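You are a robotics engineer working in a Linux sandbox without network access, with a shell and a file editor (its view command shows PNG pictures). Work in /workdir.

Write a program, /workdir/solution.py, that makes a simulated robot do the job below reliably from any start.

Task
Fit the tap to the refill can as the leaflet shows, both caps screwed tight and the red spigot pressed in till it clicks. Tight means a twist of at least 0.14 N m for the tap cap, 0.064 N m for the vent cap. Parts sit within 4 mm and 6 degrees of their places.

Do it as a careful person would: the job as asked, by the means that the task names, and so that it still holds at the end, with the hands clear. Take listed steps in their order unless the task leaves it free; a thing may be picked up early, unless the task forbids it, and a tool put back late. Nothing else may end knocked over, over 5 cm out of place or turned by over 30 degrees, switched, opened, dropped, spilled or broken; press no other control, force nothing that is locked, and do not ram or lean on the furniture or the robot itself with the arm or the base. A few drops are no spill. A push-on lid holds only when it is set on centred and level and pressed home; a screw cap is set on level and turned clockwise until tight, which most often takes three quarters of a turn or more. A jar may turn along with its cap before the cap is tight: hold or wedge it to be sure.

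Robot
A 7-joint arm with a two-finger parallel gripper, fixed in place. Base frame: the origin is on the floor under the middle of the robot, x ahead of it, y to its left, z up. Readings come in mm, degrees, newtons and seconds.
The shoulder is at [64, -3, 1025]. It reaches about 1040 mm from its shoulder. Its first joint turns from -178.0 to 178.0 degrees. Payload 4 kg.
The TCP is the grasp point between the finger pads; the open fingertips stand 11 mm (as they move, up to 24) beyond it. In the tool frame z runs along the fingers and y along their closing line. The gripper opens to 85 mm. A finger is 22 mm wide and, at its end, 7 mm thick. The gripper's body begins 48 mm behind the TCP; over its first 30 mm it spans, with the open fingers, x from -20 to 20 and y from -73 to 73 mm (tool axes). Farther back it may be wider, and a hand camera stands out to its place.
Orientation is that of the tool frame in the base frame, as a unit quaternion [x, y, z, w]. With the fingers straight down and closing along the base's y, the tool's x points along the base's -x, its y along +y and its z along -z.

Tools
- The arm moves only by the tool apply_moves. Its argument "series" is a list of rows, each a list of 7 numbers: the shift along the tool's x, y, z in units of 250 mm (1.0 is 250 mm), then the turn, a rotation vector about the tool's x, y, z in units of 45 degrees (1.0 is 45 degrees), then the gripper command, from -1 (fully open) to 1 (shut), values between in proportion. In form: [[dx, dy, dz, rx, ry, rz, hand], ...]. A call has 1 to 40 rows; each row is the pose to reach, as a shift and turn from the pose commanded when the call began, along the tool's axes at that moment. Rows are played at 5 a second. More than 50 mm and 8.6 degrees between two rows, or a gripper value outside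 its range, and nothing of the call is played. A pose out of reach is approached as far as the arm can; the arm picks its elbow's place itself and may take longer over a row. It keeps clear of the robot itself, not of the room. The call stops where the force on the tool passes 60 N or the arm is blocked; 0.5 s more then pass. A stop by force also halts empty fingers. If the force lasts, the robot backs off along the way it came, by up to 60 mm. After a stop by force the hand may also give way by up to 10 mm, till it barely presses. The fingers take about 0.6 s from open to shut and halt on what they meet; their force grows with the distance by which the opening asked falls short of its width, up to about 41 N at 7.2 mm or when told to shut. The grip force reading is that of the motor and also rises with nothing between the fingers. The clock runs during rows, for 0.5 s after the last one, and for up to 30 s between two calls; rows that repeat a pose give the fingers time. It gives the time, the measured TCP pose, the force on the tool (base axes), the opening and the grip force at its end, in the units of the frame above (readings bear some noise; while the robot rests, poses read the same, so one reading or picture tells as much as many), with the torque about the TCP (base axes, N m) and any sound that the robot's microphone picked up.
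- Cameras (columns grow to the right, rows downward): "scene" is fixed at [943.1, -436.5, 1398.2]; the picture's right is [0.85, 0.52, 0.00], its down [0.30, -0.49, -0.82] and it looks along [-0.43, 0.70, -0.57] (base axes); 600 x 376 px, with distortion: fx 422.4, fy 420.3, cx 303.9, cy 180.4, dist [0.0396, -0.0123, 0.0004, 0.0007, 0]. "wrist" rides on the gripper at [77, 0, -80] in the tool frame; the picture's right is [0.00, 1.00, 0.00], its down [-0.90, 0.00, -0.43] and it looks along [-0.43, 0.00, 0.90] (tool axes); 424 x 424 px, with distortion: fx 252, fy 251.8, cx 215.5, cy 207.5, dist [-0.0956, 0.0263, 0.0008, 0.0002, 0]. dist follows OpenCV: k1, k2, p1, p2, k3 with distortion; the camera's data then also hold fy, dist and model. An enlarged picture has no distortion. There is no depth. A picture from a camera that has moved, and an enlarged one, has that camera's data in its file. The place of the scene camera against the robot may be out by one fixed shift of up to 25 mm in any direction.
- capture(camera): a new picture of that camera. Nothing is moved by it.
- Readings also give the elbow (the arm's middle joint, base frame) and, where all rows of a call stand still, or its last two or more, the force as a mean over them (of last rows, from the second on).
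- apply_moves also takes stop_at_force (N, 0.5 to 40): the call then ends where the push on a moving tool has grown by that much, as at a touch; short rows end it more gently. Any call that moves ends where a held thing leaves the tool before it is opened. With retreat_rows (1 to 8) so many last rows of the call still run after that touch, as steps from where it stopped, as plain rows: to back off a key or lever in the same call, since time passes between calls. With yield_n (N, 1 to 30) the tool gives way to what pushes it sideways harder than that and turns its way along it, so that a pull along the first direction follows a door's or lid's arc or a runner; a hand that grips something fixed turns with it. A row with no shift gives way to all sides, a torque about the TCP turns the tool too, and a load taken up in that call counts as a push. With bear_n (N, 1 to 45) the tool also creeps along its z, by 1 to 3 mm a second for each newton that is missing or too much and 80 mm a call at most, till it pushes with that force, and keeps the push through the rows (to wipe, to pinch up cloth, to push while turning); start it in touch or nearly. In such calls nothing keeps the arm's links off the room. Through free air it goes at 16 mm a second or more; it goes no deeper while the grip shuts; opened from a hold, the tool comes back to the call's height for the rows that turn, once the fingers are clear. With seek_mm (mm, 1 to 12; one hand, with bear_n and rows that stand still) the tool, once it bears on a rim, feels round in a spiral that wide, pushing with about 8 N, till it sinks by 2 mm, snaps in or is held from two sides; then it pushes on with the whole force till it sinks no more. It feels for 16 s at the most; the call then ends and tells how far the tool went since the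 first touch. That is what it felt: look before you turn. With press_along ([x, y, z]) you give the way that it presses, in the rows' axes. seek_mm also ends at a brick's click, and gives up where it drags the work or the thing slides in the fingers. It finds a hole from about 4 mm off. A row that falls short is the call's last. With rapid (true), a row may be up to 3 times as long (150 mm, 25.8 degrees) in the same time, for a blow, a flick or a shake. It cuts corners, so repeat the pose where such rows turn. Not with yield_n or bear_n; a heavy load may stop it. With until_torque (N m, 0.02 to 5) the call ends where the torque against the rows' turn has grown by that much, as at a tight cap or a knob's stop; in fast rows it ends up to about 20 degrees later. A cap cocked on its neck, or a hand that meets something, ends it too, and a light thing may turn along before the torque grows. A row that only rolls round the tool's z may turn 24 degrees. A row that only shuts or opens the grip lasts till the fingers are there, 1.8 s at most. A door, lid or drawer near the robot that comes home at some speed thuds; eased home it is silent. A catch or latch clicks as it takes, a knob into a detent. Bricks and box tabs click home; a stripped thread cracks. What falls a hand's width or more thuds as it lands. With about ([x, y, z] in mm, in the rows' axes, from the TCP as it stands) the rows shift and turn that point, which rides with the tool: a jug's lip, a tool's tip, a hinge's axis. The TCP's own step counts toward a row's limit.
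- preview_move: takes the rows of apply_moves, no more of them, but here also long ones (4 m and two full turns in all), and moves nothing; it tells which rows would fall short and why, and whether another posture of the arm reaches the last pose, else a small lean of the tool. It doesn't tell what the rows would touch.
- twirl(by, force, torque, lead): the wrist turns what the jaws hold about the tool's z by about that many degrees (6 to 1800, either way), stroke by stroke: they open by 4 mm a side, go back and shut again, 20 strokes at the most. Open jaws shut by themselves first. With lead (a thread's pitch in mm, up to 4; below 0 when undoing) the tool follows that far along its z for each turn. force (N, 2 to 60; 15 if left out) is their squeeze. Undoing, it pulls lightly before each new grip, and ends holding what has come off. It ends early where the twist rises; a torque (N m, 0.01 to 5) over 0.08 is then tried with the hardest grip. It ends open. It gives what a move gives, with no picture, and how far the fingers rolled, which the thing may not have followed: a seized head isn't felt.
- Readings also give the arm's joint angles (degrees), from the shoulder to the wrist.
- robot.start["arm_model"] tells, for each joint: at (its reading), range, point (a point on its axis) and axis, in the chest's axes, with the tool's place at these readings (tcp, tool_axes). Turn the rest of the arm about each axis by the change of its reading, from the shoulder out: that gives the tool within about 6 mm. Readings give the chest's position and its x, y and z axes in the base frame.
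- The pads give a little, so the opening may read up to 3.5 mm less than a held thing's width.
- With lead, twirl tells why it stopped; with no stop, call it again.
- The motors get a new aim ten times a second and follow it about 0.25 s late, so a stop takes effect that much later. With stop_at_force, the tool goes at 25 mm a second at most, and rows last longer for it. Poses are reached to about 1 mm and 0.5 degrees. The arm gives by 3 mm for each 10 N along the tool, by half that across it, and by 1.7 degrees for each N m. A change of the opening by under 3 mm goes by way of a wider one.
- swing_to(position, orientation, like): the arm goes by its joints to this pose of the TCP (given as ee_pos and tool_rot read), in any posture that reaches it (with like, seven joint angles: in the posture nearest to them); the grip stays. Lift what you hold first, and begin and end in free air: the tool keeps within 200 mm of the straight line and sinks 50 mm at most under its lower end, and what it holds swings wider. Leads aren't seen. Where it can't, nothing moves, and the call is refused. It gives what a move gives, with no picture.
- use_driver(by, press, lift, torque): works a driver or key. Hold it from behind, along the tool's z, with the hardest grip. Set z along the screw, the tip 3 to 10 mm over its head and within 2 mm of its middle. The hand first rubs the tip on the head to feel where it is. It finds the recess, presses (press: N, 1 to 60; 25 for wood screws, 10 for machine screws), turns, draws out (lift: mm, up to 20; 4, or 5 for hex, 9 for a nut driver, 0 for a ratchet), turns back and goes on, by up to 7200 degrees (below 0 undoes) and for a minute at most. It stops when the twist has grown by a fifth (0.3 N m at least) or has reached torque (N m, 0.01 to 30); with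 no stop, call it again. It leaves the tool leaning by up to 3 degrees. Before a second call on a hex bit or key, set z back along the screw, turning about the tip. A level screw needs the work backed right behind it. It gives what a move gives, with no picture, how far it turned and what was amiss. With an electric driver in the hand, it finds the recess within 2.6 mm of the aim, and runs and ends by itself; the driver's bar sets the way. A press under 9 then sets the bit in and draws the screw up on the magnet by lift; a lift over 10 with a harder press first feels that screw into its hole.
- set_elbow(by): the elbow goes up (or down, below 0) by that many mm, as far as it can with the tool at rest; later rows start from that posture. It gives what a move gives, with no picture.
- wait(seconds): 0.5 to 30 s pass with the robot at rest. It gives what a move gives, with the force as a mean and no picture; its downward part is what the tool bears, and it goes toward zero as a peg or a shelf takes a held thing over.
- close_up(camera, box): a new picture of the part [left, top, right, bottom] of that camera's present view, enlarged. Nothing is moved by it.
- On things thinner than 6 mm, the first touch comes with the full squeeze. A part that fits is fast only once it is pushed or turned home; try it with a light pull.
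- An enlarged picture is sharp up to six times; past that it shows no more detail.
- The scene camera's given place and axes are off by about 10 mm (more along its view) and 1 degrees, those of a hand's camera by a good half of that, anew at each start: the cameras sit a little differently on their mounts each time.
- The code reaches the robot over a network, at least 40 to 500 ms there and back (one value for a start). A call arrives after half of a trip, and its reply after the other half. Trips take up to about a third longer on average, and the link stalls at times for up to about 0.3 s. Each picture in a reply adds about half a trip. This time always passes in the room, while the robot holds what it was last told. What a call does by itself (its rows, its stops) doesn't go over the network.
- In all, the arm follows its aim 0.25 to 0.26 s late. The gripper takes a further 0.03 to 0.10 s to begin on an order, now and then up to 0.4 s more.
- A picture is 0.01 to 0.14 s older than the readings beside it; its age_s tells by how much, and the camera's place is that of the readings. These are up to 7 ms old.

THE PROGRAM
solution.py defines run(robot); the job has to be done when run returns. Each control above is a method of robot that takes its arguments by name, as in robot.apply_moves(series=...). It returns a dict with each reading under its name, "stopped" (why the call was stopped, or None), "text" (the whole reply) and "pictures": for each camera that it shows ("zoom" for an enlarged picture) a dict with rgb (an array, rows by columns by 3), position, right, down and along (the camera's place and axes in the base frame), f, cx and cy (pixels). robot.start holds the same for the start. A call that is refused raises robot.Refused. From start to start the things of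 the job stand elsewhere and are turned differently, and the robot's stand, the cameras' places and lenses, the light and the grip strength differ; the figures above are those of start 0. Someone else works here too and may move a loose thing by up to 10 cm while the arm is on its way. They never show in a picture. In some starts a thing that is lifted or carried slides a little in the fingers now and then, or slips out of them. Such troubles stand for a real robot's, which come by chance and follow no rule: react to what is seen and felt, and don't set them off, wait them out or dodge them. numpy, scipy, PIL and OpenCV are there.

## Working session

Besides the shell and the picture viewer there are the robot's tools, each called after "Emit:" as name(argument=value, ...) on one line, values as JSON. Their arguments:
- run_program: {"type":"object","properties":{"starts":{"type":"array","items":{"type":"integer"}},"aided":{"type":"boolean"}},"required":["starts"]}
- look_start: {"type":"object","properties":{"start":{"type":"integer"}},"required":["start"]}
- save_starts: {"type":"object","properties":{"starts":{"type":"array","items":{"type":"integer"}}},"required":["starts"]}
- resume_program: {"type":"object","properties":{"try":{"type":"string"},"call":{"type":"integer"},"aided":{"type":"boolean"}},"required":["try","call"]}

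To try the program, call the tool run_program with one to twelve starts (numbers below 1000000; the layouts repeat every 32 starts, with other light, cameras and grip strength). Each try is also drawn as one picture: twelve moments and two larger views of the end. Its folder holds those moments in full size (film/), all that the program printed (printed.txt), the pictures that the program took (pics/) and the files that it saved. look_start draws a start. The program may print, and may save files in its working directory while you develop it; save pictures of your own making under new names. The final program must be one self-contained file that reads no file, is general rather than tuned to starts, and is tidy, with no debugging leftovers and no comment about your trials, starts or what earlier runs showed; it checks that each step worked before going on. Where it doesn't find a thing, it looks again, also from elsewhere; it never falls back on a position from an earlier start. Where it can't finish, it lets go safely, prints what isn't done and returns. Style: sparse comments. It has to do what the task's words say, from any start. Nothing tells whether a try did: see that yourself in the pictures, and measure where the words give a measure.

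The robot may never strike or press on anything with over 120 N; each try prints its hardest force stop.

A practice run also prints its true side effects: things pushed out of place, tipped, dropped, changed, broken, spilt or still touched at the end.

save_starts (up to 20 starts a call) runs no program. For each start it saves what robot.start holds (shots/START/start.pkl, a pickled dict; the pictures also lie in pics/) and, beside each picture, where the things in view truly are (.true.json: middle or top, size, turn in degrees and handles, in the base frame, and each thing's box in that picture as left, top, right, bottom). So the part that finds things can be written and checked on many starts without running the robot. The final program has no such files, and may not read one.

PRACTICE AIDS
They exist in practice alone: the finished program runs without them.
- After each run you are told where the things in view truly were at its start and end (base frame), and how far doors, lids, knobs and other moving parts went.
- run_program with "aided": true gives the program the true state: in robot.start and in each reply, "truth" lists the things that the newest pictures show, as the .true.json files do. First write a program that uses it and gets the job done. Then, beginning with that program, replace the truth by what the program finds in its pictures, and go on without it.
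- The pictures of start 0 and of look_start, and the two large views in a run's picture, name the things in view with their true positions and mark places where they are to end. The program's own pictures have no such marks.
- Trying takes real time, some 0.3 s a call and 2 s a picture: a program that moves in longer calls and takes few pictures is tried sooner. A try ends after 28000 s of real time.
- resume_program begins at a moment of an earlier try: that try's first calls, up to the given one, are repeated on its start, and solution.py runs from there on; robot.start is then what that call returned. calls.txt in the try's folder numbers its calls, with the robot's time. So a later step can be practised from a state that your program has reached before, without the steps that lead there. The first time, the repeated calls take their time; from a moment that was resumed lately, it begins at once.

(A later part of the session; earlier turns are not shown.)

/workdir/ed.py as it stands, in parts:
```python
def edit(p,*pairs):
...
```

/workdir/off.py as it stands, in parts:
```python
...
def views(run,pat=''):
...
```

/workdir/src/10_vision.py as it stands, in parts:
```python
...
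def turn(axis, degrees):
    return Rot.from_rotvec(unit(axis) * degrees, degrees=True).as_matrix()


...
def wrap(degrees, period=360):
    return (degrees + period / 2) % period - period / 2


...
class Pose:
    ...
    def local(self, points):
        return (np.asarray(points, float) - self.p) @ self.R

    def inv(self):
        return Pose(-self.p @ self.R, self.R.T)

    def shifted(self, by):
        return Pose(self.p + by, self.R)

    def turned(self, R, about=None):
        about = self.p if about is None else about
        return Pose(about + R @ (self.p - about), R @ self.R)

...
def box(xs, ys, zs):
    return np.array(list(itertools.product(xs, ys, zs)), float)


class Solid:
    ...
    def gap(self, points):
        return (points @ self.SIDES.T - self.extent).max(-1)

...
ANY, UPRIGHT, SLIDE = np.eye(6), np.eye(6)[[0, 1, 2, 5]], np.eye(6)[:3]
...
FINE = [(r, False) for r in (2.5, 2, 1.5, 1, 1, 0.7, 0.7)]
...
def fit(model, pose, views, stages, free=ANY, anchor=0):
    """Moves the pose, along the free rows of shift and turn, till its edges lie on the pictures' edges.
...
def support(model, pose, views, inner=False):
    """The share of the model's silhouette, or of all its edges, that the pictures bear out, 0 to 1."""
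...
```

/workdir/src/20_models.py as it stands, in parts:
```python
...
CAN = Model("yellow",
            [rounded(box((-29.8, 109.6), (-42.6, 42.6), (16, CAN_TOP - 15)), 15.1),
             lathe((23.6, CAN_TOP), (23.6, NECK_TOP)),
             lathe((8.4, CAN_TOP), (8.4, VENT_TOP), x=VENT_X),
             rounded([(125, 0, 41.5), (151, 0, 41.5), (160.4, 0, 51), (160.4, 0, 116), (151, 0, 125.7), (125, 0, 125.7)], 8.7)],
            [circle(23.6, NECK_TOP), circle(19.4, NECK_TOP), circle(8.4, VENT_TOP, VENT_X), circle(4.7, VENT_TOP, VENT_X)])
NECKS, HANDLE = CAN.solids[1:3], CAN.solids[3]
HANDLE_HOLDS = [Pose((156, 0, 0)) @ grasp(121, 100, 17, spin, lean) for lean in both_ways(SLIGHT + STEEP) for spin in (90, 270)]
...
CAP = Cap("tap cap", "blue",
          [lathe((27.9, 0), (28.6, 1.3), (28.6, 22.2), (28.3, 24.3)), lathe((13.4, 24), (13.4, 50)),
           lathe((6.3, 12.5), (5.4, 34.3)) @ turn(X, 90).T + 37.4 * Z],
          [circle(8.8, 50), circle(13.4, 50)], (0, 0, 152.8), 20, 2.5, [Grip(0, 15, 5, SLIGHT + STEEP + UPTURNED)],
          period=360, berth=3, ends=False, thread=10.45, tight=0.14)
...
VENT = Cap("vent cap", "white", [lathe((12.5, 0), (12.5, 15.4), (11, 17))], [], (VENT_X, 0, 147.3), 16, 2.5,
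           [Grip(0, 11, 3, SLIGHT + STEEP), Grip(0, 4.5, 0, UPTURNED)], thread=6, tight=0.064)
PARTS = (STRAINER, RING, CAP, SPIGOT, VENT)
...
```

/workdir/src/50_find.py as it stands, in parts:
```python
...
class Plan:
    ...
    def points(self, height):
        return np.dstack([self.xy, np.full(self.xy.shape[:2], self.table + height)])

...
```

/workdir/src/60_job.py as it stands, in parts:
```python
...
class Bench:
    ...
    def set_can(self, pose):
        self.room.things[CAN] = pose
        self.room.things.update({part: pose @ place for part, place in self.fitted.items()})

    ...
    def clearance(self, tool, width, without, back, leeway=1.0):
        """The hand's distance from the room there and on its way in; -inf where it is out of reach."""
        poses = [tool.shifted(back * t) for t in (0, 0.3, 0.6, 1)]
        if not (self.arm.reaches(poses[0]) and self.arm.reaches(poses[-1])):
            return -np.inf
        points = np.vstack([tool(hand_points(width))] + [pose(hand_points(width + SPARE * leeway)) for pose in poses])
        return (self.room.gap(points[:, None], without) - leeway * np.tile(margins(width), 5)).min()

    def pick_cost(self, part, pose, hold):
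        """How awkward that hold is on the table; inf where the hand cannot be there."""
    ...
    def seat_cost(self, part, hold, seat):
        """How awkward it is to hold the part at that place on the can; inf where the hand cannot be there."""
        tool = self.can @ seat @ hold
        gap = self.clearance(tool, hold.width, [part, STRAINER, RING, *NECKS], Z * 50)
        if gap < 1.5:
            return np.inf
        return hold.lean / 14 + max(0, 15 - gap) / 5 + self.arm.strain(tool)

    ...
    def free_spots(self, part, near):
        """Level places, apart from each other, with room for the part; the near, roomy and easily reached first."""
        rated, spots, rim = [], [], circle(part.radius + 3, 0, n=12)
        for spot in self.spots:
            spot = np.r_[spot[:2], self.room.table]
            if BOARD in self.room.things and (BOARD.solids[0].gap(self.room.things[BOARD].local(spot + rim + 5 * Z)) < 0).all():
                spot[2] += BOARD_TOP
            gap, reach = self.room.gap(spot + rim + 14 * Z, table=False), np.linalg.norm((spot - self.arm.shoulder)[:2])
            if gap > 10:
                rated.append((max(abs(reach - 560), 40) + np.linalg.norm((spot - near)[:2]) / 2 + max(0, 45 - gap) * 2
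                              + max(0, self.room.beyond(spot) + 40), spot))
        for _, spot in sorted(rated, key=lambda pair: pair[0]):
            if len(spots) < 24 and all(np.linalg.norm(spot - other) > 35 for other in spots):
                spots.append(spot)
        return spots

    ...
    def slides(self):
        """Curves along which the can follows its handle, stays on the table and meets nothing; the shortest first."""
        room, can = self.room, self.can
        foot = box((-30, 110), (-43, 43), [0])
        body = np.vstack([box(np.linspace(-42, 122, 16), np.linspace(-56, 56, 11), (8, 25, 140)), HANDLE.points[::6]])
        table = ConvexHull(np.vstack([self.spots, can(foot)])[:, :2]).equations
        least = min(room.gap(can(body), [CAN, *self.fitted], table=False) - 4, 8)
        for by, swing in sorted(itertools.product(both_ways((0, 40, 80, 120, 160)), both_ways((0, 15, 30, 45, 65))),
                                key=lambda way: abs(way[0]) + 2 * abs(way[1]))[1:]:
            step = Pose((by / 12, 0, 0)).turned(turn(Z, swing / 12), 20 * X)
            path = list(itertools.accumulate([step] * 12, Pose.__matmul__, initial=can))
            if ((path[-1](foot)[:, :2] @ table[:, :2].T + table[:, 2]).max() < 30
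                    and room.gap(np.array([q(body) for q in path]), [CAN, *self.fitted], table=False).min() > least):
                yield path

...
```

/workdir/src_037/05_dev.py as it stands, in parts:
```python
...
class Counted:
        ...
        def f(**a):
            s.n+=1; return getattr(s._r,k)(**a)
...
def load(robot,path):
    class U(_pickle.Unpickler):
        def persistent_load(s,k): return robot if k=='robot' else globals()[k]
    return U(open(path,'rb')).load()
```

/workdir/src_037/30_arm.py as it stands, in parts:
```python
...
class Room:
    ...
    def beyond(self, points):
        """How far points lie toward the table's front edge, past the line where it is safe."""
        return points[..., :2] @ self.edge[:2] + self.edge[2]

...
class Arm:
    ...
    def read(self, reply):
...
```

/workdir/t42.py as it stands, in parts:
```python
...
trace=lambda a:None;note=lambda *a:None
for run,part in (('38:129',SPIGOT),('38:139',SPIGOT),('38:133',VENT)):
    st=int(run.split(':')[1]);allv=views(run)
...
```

View /workdir/runs/039_start137/film.png

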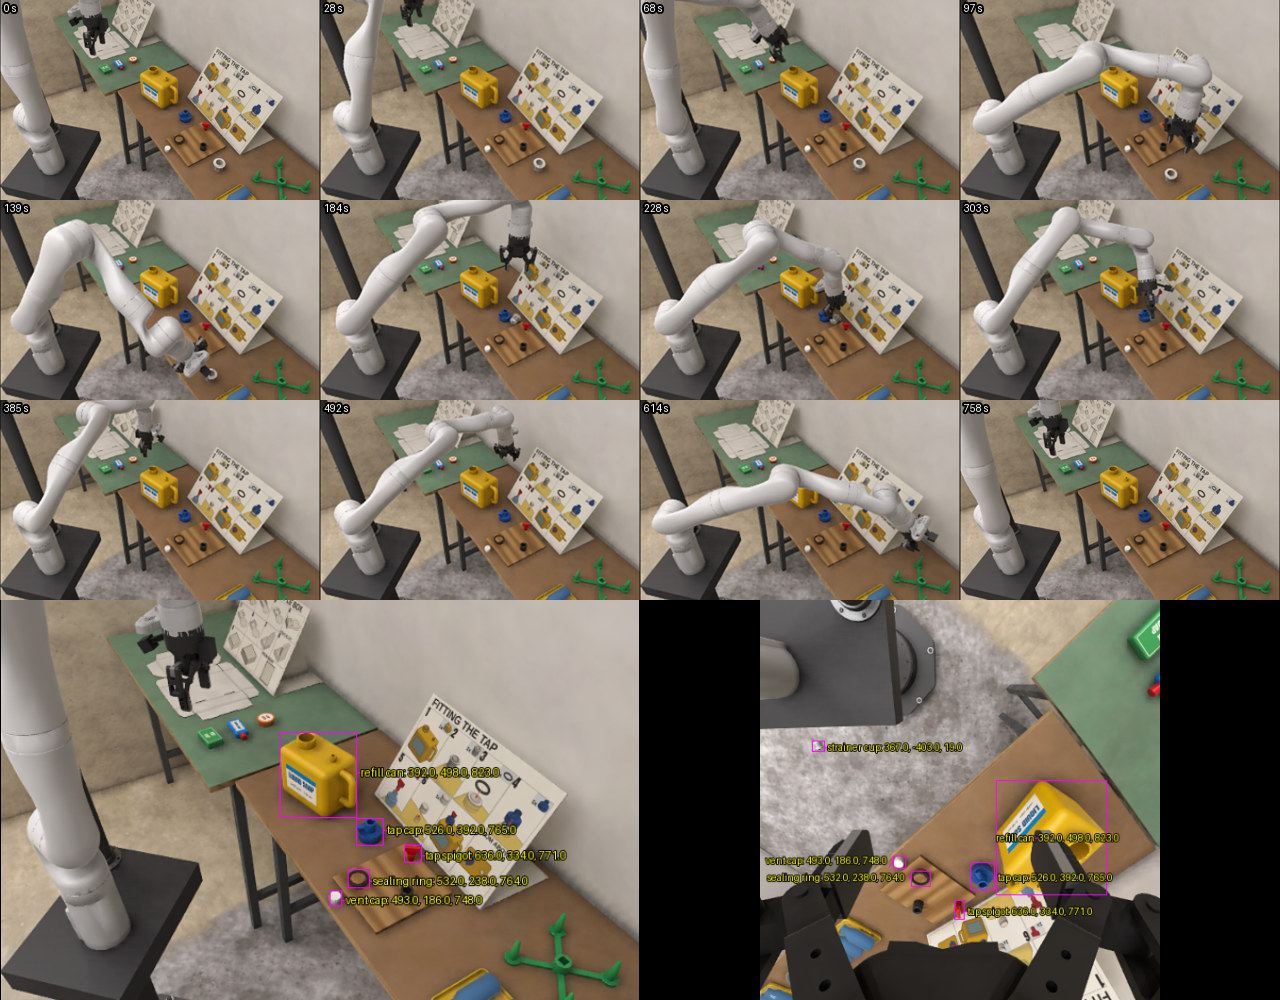

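```bash
cd /workdir && sed -e "s/(('38:129',SPIGOT),('38:139',SPIGOT),('38:133',VENT))/(('39:133',VENT),)/" t42.py > t42b.py && python3 t42b.py && cat > t49.py <<'E'
exec(open('/workdir/off.py').read())
trace=lambda a:None;note=lambda *a:None
job=load(None,'/tmp/case133.pkl');i,pose=job.case;part=PARTS[i];room=job.room;room.things[part]=pose
can=job.can;print(can.local(pose.p),'beyond',room.beyond(can.p))
holds=[h for h in part.holds if (pose.R@h.axis)[2]<-0.3]
job.set_can(can.shifted(-500*Z));holds=[h for h in holds if job.pick_cost(part,pose,h)<np.inf][::2];job.set_can(can);print(len(holds))
for path in list(job.slides()):
    def at(q,f): job.set_can(q);return f()
    gaps=np.min([at(q,lambda:[job.clearance(job.can@h,17,[HANDLE],Z*50) for h in HANDLE_HOLDS]) for q in path[::6]],axis=0)
    n=len([h for h in holds if job.pick_cost(part,pose,h)<np.inf])
    nf=[min(job.seat_cost(l,h,l.seat) for h in l.holds if h.lean<25) for l in (VENT,)]
    print((can.inv()@path[-1]).p.round(),round((can.inv()@path[-1]).yaw),'handle gap',gaps.max().round(1),'holds',n,'neck',np.round(nf,1))
    job.set_can(can)
E
python3 t49.py
```

```text
39:133 [528.56 292.08 747.91] [-0.    0.02 -1.  ] [ 0.14 -0.99 -0.02] all [(-5.2, 25, 144, 37), (-7.5, 25, 126, 55), (-9.3, 25, 144, 37)]
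  without parts [(-5.2, 25, 144, 37), (-7.5, 25, 126, 55), (-9.3, 25, 144, 37)]
  without can [(5.2, 25, 162, 17), (5.2, 25, 162, 17), (5.1, 25, 162, 17)]
  without board [(-5.2, 25, 144, 37), (-7.5, 25, 126, 55), (-9.3, 25, 144, 37)]
  without leaflet [(-5.2, 25, 144, 37), (-7.5, 25, 126, 55), (-9.3, 25, 144, 37)]
  without clutter [(-5.2, 25, 144, 37), (-7.5, 25, 126, 55), (-9.3, 25, 144, 37)]
  clutter near []
[140.15 -37.19  16.76] beyond 96.0753509210814
53
[1. 5. 0.] -15 handle gap 17.7 holds 0 neck [2.2]
[ 3. 10.  0.] -30 handle gap 17.7 holds 0 neck [2.3]
```

```bash
cd /workdir && python3 - <<'E'
exec(open('/workdir/ed.py').read())
edit('60_job.py',("""        body = np.vstack([box(np.linspace(-42, 122, 16), np.linspace(-56, 56, 11), (8, 25, 140)), HANDLE.points[::6]])
""","""        body = box(np.linspace(-42, 122, 21), np.linspace(-55, 55, 15), (10, 25, 134))
        body = np.vstack([body[CAN.solids[0].gap(body) < 0], HANDLE.points[::6]])
"""))
E
python3 t49.py
```

```text
[140.15 -37.19  16.76] beyond 96.0753509210814
53
[1. 5. 0.] -15 handle gap 17.7 holds 0 neck [2.2]
[ 3. 10.  0.] -30 handle gap 17.7 holds 0 neck [2.3]
```

```bash
cd /workdir && cat > t50.py <<'E'
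exec(open('/workdir/off.py').read())
trace=lambda a:None;note=lambda *a:None
job=load(None,'/tmp/case133.pkl');i,pose=job.case;part=PARTS[i];room=job.room;room.things[part]=pose;self=job;can=job.can
foot = box((-30, 110), (-43, 43), [0])
body = box(np.linspace(-42, 122, 21), np.linspace(-55, 55, 15), (10, 25, 134))
body = np.vstack([body[CAN.solids[0].gap(body) < 0], HANDLE.points[::6]])
table = ConvexHull(np.vstack([self.spots, can(foot)])[:, :2]).equations
print('now',room.gap(can(body), [CAN, *self.fitted], table=False))
for by,swing in itertools.product((0,-40,40),(15,30,45,65,-45)):
    step = Pose((by / 12, 0, 0)).turned(turn(Z, swing / 12), 20 * X)
    path = list(itertools.accumulate([step] * 12, Pose.__matmul__, initial=can))
    print(by,swing,(path[-1](foot)[:, :2] @ table[:, :2].T + table[:, 2]).max().round(1),room.gap(np.array([q(body) for q in path]), [CAN, *self.fitted], table=False).round())
E
python3 t50.py
```

```text
now 5.697980856373757
0 15 9.4 [6. 4. 4. 3. 2. 1. 1. 1. 2. 2. 4. 4. 5.]
0 30 14.8 [ 6.  4.  2.  1.  2.  4.  5.  6.  9. 13. 16. 21. 25.]
0 45 15.8 [ 6.  3.  1.  2.  5.  8. 13. 18. 25. 30. 35. 39. 43.]
0 65 10.1 [  6.   1.   2.   6.  12.  20.  28.  35.  41.  46.  51. 100. 100.]
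0 -45 15.8 [ 6.  8.  9. 11. 11. 11. 11. 10.  8.  6.  4.  1.  2.]
-40 15 48.9 [ 6.  8. 11. 13. 15. 17. 20. 23. 26. 29. 32. 35. 38.]
-40 30 52.8 [ 6.  7.  8. 10. 13. 16. 20. 24. 28. 31. 35. 39. 43.]
-40 45 51.3 [  6.   6.   7.  10.  15.  19.  24.  29.  34.  39.  45.  50. 100.]
-40 65 41.1 [  6.   5.   7.  13.  18.  25.  33.  42.  49. 100. 100. 100. 100.]
-40 -45 51.3 [ 6. 11. 16. 16. 17. 17. 17. 21. 27. 32. 35. 36. 39.]
40 15 -28.8 [ 6.  1. -2. -7. -7. -7. -7. -7. -7. -7. -7. -6. -5.]
40 30 -23.2 [ 6.  1. -5. -7. -7. -7. -3.  1.  5.  8. 10. 13. 15.]
40 45 -19.8 [ 6. -0. -5. -5. -2.  4.  9. 14. 18. 22. 25. 28. 29.]
40 65 -11.6 [ 6. -2. -1.  1.  9. 17. 24. 29. 33. 36. 38. 39. 38.]
40 -45 -19.8 [ 6.  4.  3.  1. -2. -5. -7. -7. -7. -7. -7. -7. -7.]
```

```bash
cd /workdir && python3 - <<'E'
exec(open('/workdir/ed.py').read())
edit('60_job.py',("table=False) - 4, 8)","table=False) - 5, 8)"))
E
python3 t49.py; cat t40.py | head -30; ls /tmp/cases*
```

```text
[140.15 -37.19  16.76] beyond 96.0753509210814
53
[ 1. -5.  0.] 15 handle gap 17.7 holds 3 neck [2.1]
[1. 5. 0.] -15 handle gap 17.7 holds 0 neck [2.2]
[  3. -10.   0.] 30 handle gap 17.7 holds 6 neck [2.]
[ 3. 10.  0.] -30 handle gap 17.7 holds 0 neck [2.3]
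[  6. -14.   0.] 45 handle gap 14.7 holds 12 neck [2.]
[ 6. 14.  0.] -45 handle gap 17.7 holds 1 neck [2.1]
[ 12. -18.   0.] 65 handle gap 14.7 holds 15 neck [2.2]
[12. 18.  0.] -65 handle gap 17.7 holds 2 neck [2.1]
exec(open('/workdir/off.py').read())
import sys,collections,time
trace=lambda a:None;note=lambda *a:None
cases=[c for f in sorted(glob.glob('/tmp/cases*.pkl')) for c in pickle.load(open(f,'rb'))]
n=0
for st,i,p,R,ok in cases:
    if ok: continue
    job=load(None,f'/tmp/job{st}.pkl');room=job.room;part=PARTS[i];pose=Pose(p,R)
    for q in PARTS[:i+1]: room.things.pop(q,None)
    for q in PARTS[:i]: job.set_fitted(q,job.can@q.seat)
    room.things[part]=pose;t0=time.time()
    plan=job.plan_slide(part,pose);n+=bool(plan)
    g=max(job.clearance(job.can @ hold, 17, [HANDLE], Z * 50) for hold in HANDLE_HOLDS)
    print(st,part.name[:6],job.can.local(pose(part.middle)).round()[:2],'slides',len(list(job.slides())),'handle',round(g,1),plan and (round(np.linalg.norm(plan[-1].p-plan[0].p)),round(turn_between(plan[0],plan[-1])),round(180-plan[0].tilt)),round(time.time()-t0),'s',end=' | ',flush=True)
print(n)
/tmp/cases0.pkl
/tmp/cases1.pkl
```

```bash
cd /workdir && python3 - <<'E'
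exec(open('/workdir/ed.py').read())
edit('60_job.py',("max(0, self.room.beyond(spot) + 40)","max(0, self.room.beyond(spot) + 80)"))
E
./build.sh; rm -rf src_039; cp -r src src_039; tail -22 solution.py
```

```text
def run(robot):
    robot = Counted(robot)  # DEV
    job = Job(robot)
    steps = [("finding the can and the parts", job.survey), ("the strainer in the neck", job.fit_strainer),
             ("the sealing ring on the strainer", job.fit_ring), ("the tap cap screwed tight", lambda: job.screw(CAP)),
             ("the spigot pressed in", job.fit_spigot), ("the vent cap screwed tight", lambda: job.screw(VENT))]
    try:
        while steps:
            steps[0][1]()
            steps.pop(0)
        print("The tap is fitted.")
    except Exception as trouble:
        import traceback; traceback.print_exc(file=_OUT)  # DEV
        print(f"Stopped: {trouble}. Not done: {'; '.join(name for name, _ in steps)}.")
    finally:  # DEV
        dump()  # DEV
    try:
        job.withdraw()
    except (Trouble, robot.Refused) as trouble:
        print(f"The hand could not be taken clear: {trouble}")
```

Emit:
run_program(starts=[16,17,18,19,20,21])

```text
start 16: the program ran to its end; ended at 739 s after 354 calls; force stops 0; side effects: none; picture: runs/040_start16/film.png
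truly, at the start (base frame, mm): refill can middle [451.0, 438.0, 823.0], turned -105.0 degrees; strainer cup middle [749.0, 131.0, 771.0], turned -135.0 degrees; sealing ring middle [629.0, 89.0, 764.0], turned -58.0 degrees; tap cap middle [556.0, 286.0, 765.0], turned -51.0 degrees; tap spigot middle [727.0, 189.0, 771.0], turned -53.0 degrees; vent cap middle [812.0, 96.0, 758.0], turned -73.0 degrees; tap parts board middle [702.0, 85.0, 758.0], turned -58.0 degrees
truly, at the end (base frame, mm): refill can middle [448.0, 440.0, 823.0], turned -107.0 degrees; tap cap middle [464.0, 503.0, 918.0], turned -106.0 degrees; tap spigot middle [467.0, 502.0, 941.0], turned 73.0 degrees; vent cap middle [440.0, 411.0, 896.0], turned -117.0 degrees; tap parts board middle [702.0, 85.0, 758.0], turned -58.0 degrees
The tap is fitted.

start 17: the program ran to its end; ended at 845 s after 369 calls; force stops 0; side effects: none; picture: runs/040_start17/film.png
truly, at the start (base frame, mm): refill can middle [327.0, 430.0, 823.0], turned 105.0 degrees; strainer cup middle [754.0, 64.0, 761.0], turned -89.0 degrees; sealing ring middle [529.0, 175.0, 764.0], turned -41.0 degrees; tap cap middle [491.0, 328.0, 765.0], turned -115.0 degrees; tap spigot middle [580.0, 219.0, 771.0], turned 121.0 degrees; vent cap middle [431.0, 288.0, 748.0], turned -110.0 degrees; tap parts board middle [600.0, 192.0, 758.0], turned -41.0 degrees
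truly, at the end (base frame, mm): refill can middle [331.0, 433.0, 823.0], turned 102.0 degrees; tap cap middle [348.0, 370.0, 918.0], turned 102.0 degrees; tap spigot middle [345.0, 369.0, 941.0], turned 103.0 degrees; vent cap middle [324.0, 462.0, 896.0], turned -103.0 degrees; tap parts board middle [600.0, 192.0, 758.0], turned -41.0 degrees
The tap is fitted.

start 18: the program ran to its end; ended at 835 s after 372 calls; force stops 0; side effects: none; picture: runs/040_start18/film.png
truly, at the start (base frame, mm): refill can middle [300.0, 508.0, 823.0], turned -97.0 degrees; strainer cup middle [613.0, 64.0, 761.0], turned 116.0 degrees; sealing ring middle [469.0, 205.0, 764.0], turned -49.0 degrees; tap cap middle [374.0, 341.0, 765.0], turned 93.0 degrees; tap spigot middle [563.0, 309.0, 771.0], turned 165.0 degrees; vent cap middle [709.0, 156.0, 748.0], turned -90.0 degrees
truly, at the end (base frame, mm): refill can middle [299.0, 511.0, 823.0], turned -101.0 degrees; tap cap middle [308.0, 576.0, 918.0], turned -116.0 degrees; tap spigot middle [311.0, 575.0, 941.0], turned -115.0 degrees; vent cap middle [294.0, 481.0, 896.0], turned 14.0 degrees
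The tap is fitted.

start 19: the program ran to its end; ended at 732 s after 370 calls; force stops 0; side effects: none; picture: runs/040_start19/film.png
truly, at the start (base frame, mm): refill can middle [421.0, 474.0, 823.0], turned 126.0 degrees; strainer cup middle [573.0, 295.0, 761.0], turned 72.0 degrees; sealing ring middle [617.0, 134.0, 764.0], turned -44.0 degrees; tap cap middle [796.0, 28.0, 765.0], turned -68.0 degrees; tap spigot middle [681.0, 94.0, 771.0], turned -76.0 degrees; vent cap middle [408.0, 305.0, 748.0], turned 54.0 degrees; tap parts board middle [689.0, 147.0, 758.0], turned -44.0 degrees
truly, at the end (base frame, mm): refill can middle [422.0, 475.0, 823.0], turned 124.0 degrees; tap cap middle [462.0, 423.0, 918.0], turned 127.0 degrees; tap spigot middle [459.0, 421.0, 941.0], turned -54.0 degrees; vent cap middle [405.0, 500.0, 896.0], turned -63.0 degrees; tap parts board middle [689.0, 147.0, 758.0], turned -44.0 degrees
The tap is fitted.

start 20: the program ran to its end; ended at 763 s after 334 calls; force stops 0; side effects: none; picture: runs/040_start20/film.png
truly, at the start (base frame, mm): refill can middle [264.0, 557.0, 823.0], turned 97.0 degrees; strainer cup middle [460.0, 332.0, 761.0], turned -98.0 degrees; sealing ring middle [532.0, 168.0, 764.0], turned -45.0 degrees; tap cap middle [644.0, 216.0, 775.0], turned 30.0 degrees; tap spigot middle [467.0, 137.0, 761.0], turned -1.0 degrees; vent cap middle [519.0, 289.0, 748.0], turned 75.0 degrees; tap parts board middle [605.0, 180.0, 758.0], turned -45.0 degrees; rinsed bottle middle [783.0, -51.0, 764.0], turned -45.0 degrees; rinsed bottle middle [826.0, -93.0, 764.0], turned -45.0 degrees
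truly, at the end (base frame, mm): refill can middle [267.0, 558.0, 823.0], turned 89.0 degrees; tap cap middle [269.0, 493.0, 918.0], turned 88.0 degrees; tap spigot middle [265.0, 493.0, 941.0], turned 88.0 degrees; vent cap middle [267.0, 588.0, 896.0], turned 6.0 degrees; tap parts board middle [605.0, 180.0, 758.0], turned -45.0 degrees; rinsed bottle middle [783.0, -51.0, 764.0], turned -45.0 degrees; rinsed bottle middle [826.0, -93.0, 764.0], turned -45.0 degrees
The tap is fitted.

start 21: the program ran to its end; ended at 1173 s after 458 calls; force stops 0; side effects: none; picture: runs/040_start21/film.png
truly, at the start (base frame, mm): refill can middle [359.0, 477.0, 823.0], turned -165.0 degrees; strainer cup middle [627.0, 25.0, 761.0], turned 105.0 degrees; sealing ring middle [535.0, 181.0, 764.0], turned -48.0 degrees; tap cap middle [419.0, 315.0, 765.0], turned 144.0 degrees; tap spigot middle [669.0, 241.0, 771.0], turned 56.0 degrees; vent cap middle [502.0, 296.0, 748.0], turned 155.0 degrees; soap bar middle [-4.0, 605.0, 751.0], turned -41.0 degrees; sample flask middle [63.0, 665.0, 750.0], turned -48.0 degrees; soap paste tub middle [126.0, 734.0, 750.0], turned -45.0 degrees
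truly, at the end (base frame, mm): refill can middle [359.0, 483.0, 823.0], turned -167.0 degrees; tap cap middle [420.0, 500.0, 918.0], turned -146.0 degrees; tap spigot middle [422.0, 497.0, 941.0], turned -153.0 degrees; vent cap middle [330.0, 476.0, 896.0], turned 11.0 degrees; soap bar middle [-4.0, 605.0, 751.0], turned -41.0 degrees; sample flask middle [63.0, 665.0, 750.0], turned -48.0 degrees; soap paste tub middle [126.0, 734.0, 750.0], turned -45.0 degrees
The tap is fitted.
```

```bash
cd /workdir; python3 sm.py 40 | cut -c1-1900
```

```text
040_start16 [739] The tap is fitted. 
   [120]ex stra -0.9,0.9,130.9 t0 | [129]centred 47.3 | [148]ex stra -0.7,0.6,131.0 t0 | [157] untangle [ 4.1 9.7 -49.1 99.5 28.3 20.4 65.7] [ 471.4 432.5 1180.3] | [160] untangled [ 44.2 5.4 -2. 101. -0.1 18.2 90.3] [ 471.3 430.6 1179.9] | [228]ex seal -1.3,0.8,168.8 t2 | TURNED 748 T[0.4, 0.36] regrips 3 | [446]ex tap -0.2,-0.1,152.1 t0 y1 | [510]lowered [-0.54 -0.25 -4.88] 1.4 [ 0.2 -1.9 -0.5] True | [513] [lower, fit_spigot] row 10: {heard: snap} | [531]ex spig 0.1,0.6,179.6 t1 y180 | [559]pick vent 14/14 | TURNED 465 T[0.04, 0.2, 0.33, 0.36, 0.32, 0.28, 0.12, 0.22, 0.39, 0.43] regrips 4 | [730]ex vent 94.7,0.2,147.8 t1 
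040_start17 [837] The tap is fitted. 
   [133]ex stra 0.3,0.5,131.3 t0 | [186]lowered [0.2 0.01 5.63] 0.7 [-0.4 0.4 0.1] False | [201]ex seal 0.5,-0.5,170.7 t5 | [212]centred 46.6 | [232]ex seal 1.1,-0.9,169.1 t1 | TURNED 749 T[0.37, 0.74] regrips 3 | [466]ex tap -0.1,-0.4,152.6 t0 y-0 | [481]rec spigot tilt 0.4 sup 0.65 ov 0.62 | [517]hover [-0.2 0.23 0. ] 0.06 0.0 | [529]rec spigot tilt 7.3 sup 0.24 ov 0.0 | [619]lowered [ 0.42 -0.28 -5.4 ] 0.9 [ 0.1 0.5 -0.5] True | [622] [lower, fit_spigot] row 8: {heard: snap} | [640]ex spig 0.1,-0.6,179.5 t1 y0 | [666]pick vent 7/7 | TURNED 445 T[0.43, 0.4, 0.15, 0.26, 0.16, 0.3, 0.35, 0.42, 0.33] regrips 4 | [837]ex vent 95.0,-0.2,147.9 t0 
040_start18 [835] The tap is fitted. 
   [132]ex stra -0.1,1.0,131.9 t0 | [142]centred 46.4 | [158]ex stra -0.3,0.3,131.7 t0 | [190]in hand [-0.44 1. -0.86] [-6.18 -1.34 -0.21] 0.92 0.87 0.94 46.1 | [212]lowered [ 0.3 -0.58 5.09] 1.6 [-0.4 -0.7 1.2] False | [228]ex seal -0.6,-0.1,169.6 t1 | TURNED 753 T[0.15, 0.2, 0.22, 0.38, 0.45] regrips 3 | [472]ex tap -0.2,0.0,152.7 t0 y-15 | [528]lowered [-0.41 0.2 -5.35] 0.4 [0.5 0.2 0.3] True | [532] [lower, fit_spigot] row 10: {heard: snap} | [551]ex spig -0.0,0.2,179.8 t0 y-15 | [615] [follow, carry] row 39: the held thing left the tool | TURNED 450 T[0.39, 0.52, 0.41, 0.13, 0.12, 0.31, 0.53, 0.49, 0.22] regrips 4 | [826]ex vent 95.0,0.2,148.0 t0 
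040_start19 [722] The tap is fitted. 
   [117]ex stra 0.3,1.1,131.0 t0 | [128]centred 46.9 | [141]ex stra -0.1,-0.7,131.1 t0 | [165]in hand [-0.14 1.17 -3.4 ] [-10.07 -0.38 -4.68] 0.86 0.87 0.98 45.8 | [184]lowered [-0.25 -0.48 9.66] 1.5 [-0.5 -0.4 0.8] False | [198]ex seal -0.6,-0.4,168.8 t0 | [227]pick tap 14/14 | [260] [follow, carry] row 36: the held thing left the tool | TURNED 748 T[0.56] regrips 2 | [443]ex tap -0.1,-0.1,152.5 t0 y2 | [492]lowered [-0.24 -0.26 -4.66] 0.4 [ 0.3 -1. 0.5] True | [497] [press, fit_spigot] {heard: snap} | [511]ex spig -0.3,-0.1,179.4 t0 y2 | [539]pick vent 7/6 | TURNED 454 T[0.1, 0.42, 0.18, 0.26, 0.27, 0.12, 0.13, 0.27, 0.36, 0.24] regrips 5 | [722]ex vent 94.9,0.3,147.8 t0 
040_start20 [756] The tap is fitted. 
   [118]lowered [-0.2 0.47 4.22] 0.5 [ 0.4 -0.6 0. ] False | [134]ex stra -0.3,-0.2,131.4 t0 | [203]ex seal 0.6,-0.7,168.6 t0 | [277]lowered [ 1.13 -0.45 -1.23] 0.7 [ 0.5 -0.4 2.2] True | TURNED 747 T[0.31, 0.32, 0.78] regrips 3 | [447]ex tap 0.1,-0.2,152.4 t0 y-0 | [507]lowered [-0.19 -0.48 -4.91] 0.5 [0.1 0.8 0. ] True | [513] [press, fit_spigot] {heard: snap} | [530]ex spig -0.1,-0.0,179.6 t1 y179 | [719]target [-2.71 -1.07 0. ] -2.05 0.98 0.81 | TURNED 452 T[0.35, 0.29, 0.33, 0.24, 0.47, 0.51, 0.44, 0.37, 0.24] regrips 4 | [756]ex vent 95.0,0.0,148.2 t0 
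040_start21 [1163] The tap is fitted. 
   [144]ex stra -0.0,0.1,131.8 t0 | [229]ex seal -0.2,0.4,169.1 t1 | TURNED 731 T[-0.01, 0.32, 0.31, 0.24, -0.07, 0.05, 0.56, 0.78] regrips 2 | [452]ex tap -0.2,0.1,152.8 t0 y14 | [500] [follow, carry] row 19: the held thing left the tool | [532]rec spigot tilt 57.0 sup 0.87 ov 0.95 | [532]pick spigot 90/33 | [571]rec spigot tilt 57.7 sup 0.92 ov 0.95 | [571]pick spigot 90/41 | [614]gripped 16.8 26.6  | [616]put down [58 | [627] [follow, carry] row 17: the held thing left the tool | [658]rec spigot tilt 79.6 sup 0.88 ov 0.95 | [658]pick spigot 81/10 | [704]gripped 36.1 26.5  | [731]target [-1.54 3.67 0. ] 0.0 0.65 0.89 | [736]target [-1.91 4.62 0. ] 0.0 0.55 0.89 | [784]in hand [-1.37 0.08 6.78] [ 1.23 -5.15 0.68] 0.94 0.82 0.95 36.1 | [804]lowered [ 0.21 -0.39 8.45] 1.1 [ 0. -1.2 1.5] False | [814] [press, deliver] row 6: it sank and bears again, or is held from two sides{the tool went since the first to | [814]seek [ -1.4 3.59 193.41] [- | [817]lowered [-0.23 3.38 13.37] 2.4 [0.3 0.6 1. ] False | [827] [line, fit_spigot] {heard: snap} | [848]ex spig -0.2,-2.2,180.0 t0 y14 | [896]pick vent 7/1 | [908]hover [-0.02 0.07 0. ] 0.0 0.0 | [921]rec vent tilt 0.0 sup 0.0 ov 0.0 | TURNED 456 T[0.15, 0.14, 0.35, 0.33, 0.16, 0.14, 0.18, 0.07, 0.32] regrips 4 | [1163]ex vent 94.6,-0.3,148.4 t1 
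```

```bash
cd /workdir && awk -F'[][]' '$2>=255 && $2<=455' runs/040_start21/notes.txt | grep -v "travel\|attune" | cut -c1-200
```

```text
[260]   recognise tap cap [416.64 311.92 764.29] tilt 0.1 yaw 144 sup 0.94 ov 0.84 sh 0.84
[260]   holds 76 1.0
[260] pick tap cap lean 0 w 57 tool lean 0 leeway 1.0 roll -17
[270]   hover [0.04 0.08 0.  ] 0.89 0.85
[276]   gripped 56.9 26.1 [-0.11  0.05  0.04]
[277]   in hand [-0.18 -1.07 -0.04] [0.02 0.39 1.47] 0.92 0.84 0.8 56.9
[277] carry 14 [(23, 25), (32, 53), (29, 55), (28, 49), (31, 37), (30, 25), (29, 29), (31, 25), (29, 24), (27, 24), (27, 29), (27, 32)]
[294]   in hand [-0.63 -0.05  1.7 ] [ 0.01  0.05 -0.99] 0.97 0.91 0.85 56.2
[294]   target [0.17 0.25 0.  ] 0.11 0.84 0.52
[305]   lowered [-0.23  0.08 -1.55] 0.1 [ 0.1 -0.4  0. ] False
[320]   rolled 210 of 210 [ -0.62  -0.91 158.7 ] yaw -177 T -0.01 [-0.9 -0.3  8.6] 56.2 J [  22.  -145.2] 
[336]   target [0.11 0.84 0.  ] 0.24 0.93 0.73
[336]   regrip lean 0 [0.   0.   1.38] -1.4 0.81 0.84
[336]    check [-0.16 -0.46  0.  ] 0.96
[359]   rolled 260 of 260 [  0.46   0.36 156.29] yaw -78 T 0.04 [-2.3 -2.9  8.6] 54.9 J [  27.1 -145.1] 
[378]   target [ 0.05 -0.1   0.  ] 0.07 1.0 0.93
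[378]   regrip lean 0 [0.   0.   0.23] -1.5 1.0 0.89
[378]    check [ 0.04 -0.11  0.  ] 1.0
[398]   rolled 196 of 196 [ -0.09   1.01 153.72] yaw 85 T -0.0 [-2.1 -3.2  9.1] 56.8 J [  6.1 -39.4] 
[402]   rolled 36 of 36 [  0.19   0.85 153.22] yaw 49 T -0.01 [-2.1 -3.4 12.8] 56.8 J [ 14.  -71.7] 
[402]   target [ 0.21 -0.6   0.  ] -0.44 1.0 0.81
[406] !! ['roll_cap', 'drive'] stopped in row 9: the torque grew by the amount asked; the commanded pose is now the measu 
[406]   rolled 30 of 36 [  0.09   0.94 152.01] yaw 20 T 0.02 [-0.2  0.3  0.9] 56.8 J [ 20.5 -98.9] STOP
[407]   rolled 3 of 3 [  0.08   0.82 152.01] yaw 17 T -0.01 [-2.4 -6.2 16.8] 56.8 J [  21.1 -101.4] 
[409]   rolled 2 of 3 [  0.28   0.38 151.21] yaw 15 T 0.32 [-3.3 -6.7 16.4] 56.8 J [  21.5 -103.3] 
[410]   rolled 3 of 3 [  0.38  -0.02 149.52] yaw 11 T 0.31 [-2.9 -5.2 16.5] 56.3 J [  22.1 -106.2] 
[412]   rolled 3 of 3 [  0.41  -0.59 148.42] yaw 8 T 0.24 [-3.6 -5.4 15.7] 56.1 J [  22.8 -108.9] 
[412]   target [0.21 0.55 0.  ] 0.22 0.94 0.89
[414]   rolled 4 of 3 [  0.78  -0.36 146.42] yaw 4 T -0.07 [-2.9 -4.8 16.4] 55.4 J [  23.5 -112.1] 
[416]   rolled 3 of 3 [  0.76  -0.71 144.52] yaw 2 T 0.05 [-5.2 -4.8 18. ] 54.2 J [  24.1 -114.7] 
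[418]   rolled 2 of 3 [  0.12  -1.24 144.21] yaw 0 T 0.56 [-2.9 -2.8 17.7] 54.2 J [  24.6 -116.4] 
[419]   rolled 3 of 3 [ -0.58  -2.23 143.61] yaw -3 T 0.78 [-1.4 -1.7 16.6] 54.2 J [  25.2 -118.9] 
[419] TURNED 731.0610070723752
[439] can [423.38 495.62 739.59] -167.58 sup [0.98, 1.0, 0.94]
[452] examine tap cap [ -0.24   0.08 152.85] tilt 0.1 yaw 14.0 0.92 0.82
ee_pos: [436.1, 472.0, 974.8]
elbow: [385.1, 82.6, 1281.4]
```

```bash
cd /workdir && awk -F'[][]' '$2>=700 && $2<=850' runs/040_start21/notes.txt | grep -v "travel" | cut -c1-260; awk -F'[][]' '$2>=1100' runs/040_start21/notes.txt | grep "can \[" | cut -c1-200
```

```text
[704]   gripped 36.1 26.5 [0.18 0.03 0.02]
[706]   in hand [-0.06  0.39  0.13] [-1.92  0.88  0.1 ] 0.92 0.89 0.95 36.1
[706] carry 14 [(46, 26), (51, 31), (54, 46), (50, 45), (62, 70), (59, 66), (54, 55), (52, 44), (52, 32), (54, 23), (54, 24), (54, 23), (52, 37), (53, 43)]
[731]   in hand [1.69 0.11 0.1 ] [ 0.81  3.52 -0.34] 0.88 0.85 0.93 36.1
[731]   target [-1.54  3.67  0.  ] 0.0 0.65 0.89
[736]   in hand [ 0.46 -0.01  0.51] [ 0.24 -4.28 -0.03] 1.0 0.99 0.91 36.1
[736]   target [-1.91  4.62  0.  ] 0.0 0.55 0.89
[753]   attune [ 0.01  0.   -0.    0.01 -0.07  0.09] [0.98, 0.95, 0.99]
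[753] can [423.32 495.49 739.67] -167.66 sup [0.98, 0.93, 0.99]
[753] carry 13 [(66, 45), (76, 71), (73, 62), (71, 61), (71, 56), (75, 74), (79, 75), (81, 75), (75, 68), (70, 53), (70, 50), (71, 54)]
[783] !! ['carry', 'hover']  {'out of reach, approached as far as the arm can': 'row 1'}
[784]   in hand [-1.37  0.08  6.78] [ 1.23 -5.15  0.68] 0.94 0.82 0.95 36.1
[784]   target [-0.93  1.66  0.  ] 0.0 0.93 0.85
[794]   in hand [0.11 0.02 0.31] [ 0.08 -2.92  0.03] 0.94 0.81 0.95 36.1
[794]   target [-1.07  2.15  0.  ] 0.0 0.76 0.86
[800]   in hand [-0.06 -0.03  0.19] [-0.01 -0.91 -0.03] 0.95 0.87 0.95 36.1
[800]   target [-0.83  1.89  0.  ] 0.0 0.86 0.85
[804]   lowered [ 0.21 -0.39  8.45] 1.1 [ 0.  -1.2  1.5] False
[814] !! ['press', 'deliver'] stopped in row 6: it sank and bears again, or is held from two sides; the commanded pose i {'the tool went since the first touch': [2.9, -4.1, -9.0]}
[814]   press 4 {'seek_mm': 4} [ -1.4    3.59 193.41] [-0.09 -0.83  3.66]  time: 814.5
[817]   lowered [-0.23  3.38 13.37] 2.4 [0.3 0.6 1. ] False
[819]   press 15 {} [ -1.3    2.92 191.08] [-0.58 -3.86 12.49]  
[821]   press 25 {} [ -0.96   1.44 189.81] [-1.06 -3.66 21.98]  
[824]   press 35 {} [ -0.15  -2.49 183.03] [-2.05 -1.42 29.64]  
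[827] !! ['line', 'fit_spigot']  {'heard': 'snap'}
[848] examine spigot [ -0.17  -2.18 180.02] tilt 0.3 yaw 14.2 0.95 0.97
[848]   attune [-0.02  0.02  0.01  0.06  0.07 -0.01] [0.93, 1.0, 0.98]
[1147] can [422.06 497.22 739.34] -166.8 sup [0.98, 0.97, 0.98]
```

```bash
cd /workdir && cat > t51.py <<'E'
exec(open('/workdir/off.py').read())
trace=lambda a:None;note=lambda *a:None
vs=views('40:21');can=None
for lo,hi in ((440,453),(728,737),(737,754),(780,801),(830,849),(1130,1148)):
    V=[v for v in vs if lo<=v.t<=hi and ('look' in v.name or 'sight' in v.name)]
    cans=[Pose(*m[1:]) for v in vs if v.t<=hi for m in v.marks if m[0]=='can'];can=cans[-1]
    out=[]
    for y in (0,8,14,21,28):
        p=can@Pose((0,0,152.8),turn(Z,y))
        q=fit(CAP,p,V,[(3,False)]+FINE,UPRIGHT);out.append((round(wrap(q.yaw-can.yaw),1),round(support(CAP,q,V),2)))
    print(lo,hi,len(V),round(can.yaw,1),[(float(a),float(b)) for a,b in out])
E
python3 t51.py; awk '$1>=398 && $1<=424' runs/040_start21/trace.txt | cut -c1-200
```

```text
440 453 3 -167.6 [(-1.4, 0.87), (10.8, 0.9), (20.9, 0.98), (20.9, 0.98), (20.9, 0.98)]
728 737 2 -167.6 [(-3.9, 0.93), (3.5, 0.93), (11.1, 0.93), (18.5, 0.92), (26.0, 0.92)]
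737 754 3 -167.7 [(2.9, 0.0), (8.0, 0.0), (14.0, 0.0), (21.0, 0.0), (24.8, 0.0)]
780 801 3 -167.7 [(2.6, 0.99), (9.9, 0.99), (10.1, 0.99), (21.0, 0.99), (28.5, 0.99)]
830 849 3 -167.7 [(-0.8, 0.7), (13.2, 0.71), (21.6, 0.84), (21.6, 0.84), (26.2, 0.73)]
1130 1148 3 -166.8 [(0.1, 0.0), (8.0, 0.0), (14.0, 0.0), (20.1, 0.0), (25.7, 0.0)]
398.5 play<roll_cap<drive p [423.3, 494.3, 919.1] yaw -168.4 lean 0.2 F [-2.1, -3.2, 9.1] T [0.19, 0.1, 0.0] w 56.8 26.6 q [56, 47, 6, 58, -4, 75, -39]  
401.6 play<roll_cap<drive p [423.3, 493.8, 918.6] yaw 155.8 lean 0.2 F [-2.1, -3.4, 12.8] T [-0.01, 0.05, -0.01] w 56.8 26.5 q [60, 48, 14, 58, -10, 76, -72]  
405.5 play<roll_cap<drive p [423.6, 492.8, 917.4] yaw 125.9 lean 0.6 F [-0.2, 0.3, 0.9] T [0.08, -0.05, 0.02] w 56.8 26.4 q [62, 48, 20, 58, -15, 76, -99] stopped in row 9: the torque grew by the amou
407.1 play<roll_cap<tighten_cap p [423.6, 492.8, 917.4] yaw 123.1 lean 0.4 F [-2.4, -6.2, 16.8] T [-0.28, 0.23, 0.0] w 56.8 27.0 q [63, 48, 21, 58, -16, 76, -101]  
408.6 play<roll_cap<tighten_cap p [423.2, 493.0, 916.6] yaw 120.9 lean 0.4 F [-3.3, -6.7, 16.4] T [-0.09, 0.08, 0.33] w 56.8 26.8 q [63, 48, 22, 59, -16, 76, -103]  
410.1 play<roll_cap<tighten_cap p [423.1, 493.3, 914.9] yaw 117.6 lean 0.1 F [-2.9, -5.2, 16.5] T [-0.07, 0.01, 0.32] w 56.3 25.3 q [63, 48, 22, 59, -17, 76, -106]  
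411.7 play<roll_cap<tighten_cap p [422.9, 493.8, 913.8] yaw 114.7 lean 0.1 F [-3.6, -5.4, 15.7] T [-0.04, 0.03, 0.25] w 56.1 24.1 q [64, 48, 23, 59, -17, 76, -109]  
414.0 play<roll_cap<tighten_cap p [422.8, 493.9, 911.8] yaw 110.9 lean 0.1 F [-2.9, -4.8, 16.4] T [-0.05, 0.03, -0.06] w 55.4 22.0 q [64, 48, 24, 59, -18, 76, -112]  
416.0 play<roll_cap<tighten_cap p [422.7, 494.2, 909.9] yaw 108.2 lean 0.1 F [-5.2, -4.8, 18.0] T [-0.12, 0.07, 0.06] w 54.2 25.2 q [64, 49, 24, 59, -18, 75, -115]  
417.5 play<roll_cap<tighten_cap p [423.0, 494.9, 909.6] yaw 106.5 lean 0.4 F [-2.9, -2.8, 17.7] T [-0.09, 0.14, 0.56] w 54.2 25.1 q [64, 49, 25, 59, -19, 75, -116]  
419.1 play<roll_cap<tighten_cap p [423.4, 496.0, 909.0] yaw 103.8 lean 0.4 F [-1.4, -1.7, 16.6] T [-0.17, 0.17, 0.78] w 54.2 25.0 q [65, 49, 25, 59, -19, 75, -119]  
421.2 play<grip<release p [423.4, 496.0, 909.1] yaw 103.8 lean 0.5 F [-0.24, -0.07, -0.07] T [-0.01, -0.02, 0.03] w 69.6 0.0 q [65, 49, 25, 59, -19, 75, -119]  
422.9 play<line<rise p [423.2, 492.7, 955.5] yaw 102.3 lean 0.2 F [-0.4, -0.5, 0.2] T [0.01, -0.01, 0.0] w 69.6 0.0 q [64, 47, 26, 54, -19, 82, -121]  
424.0 play<line<rise p [423.8, 496.3, 965.6] yaw 103.2 lean 0.5 F [0.5, 0.1, 0.8] T [0.03, -0.03, 0.0] w 69.6 0.0 q [64, 47, 26, 52, -18, 84, -121]  
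```

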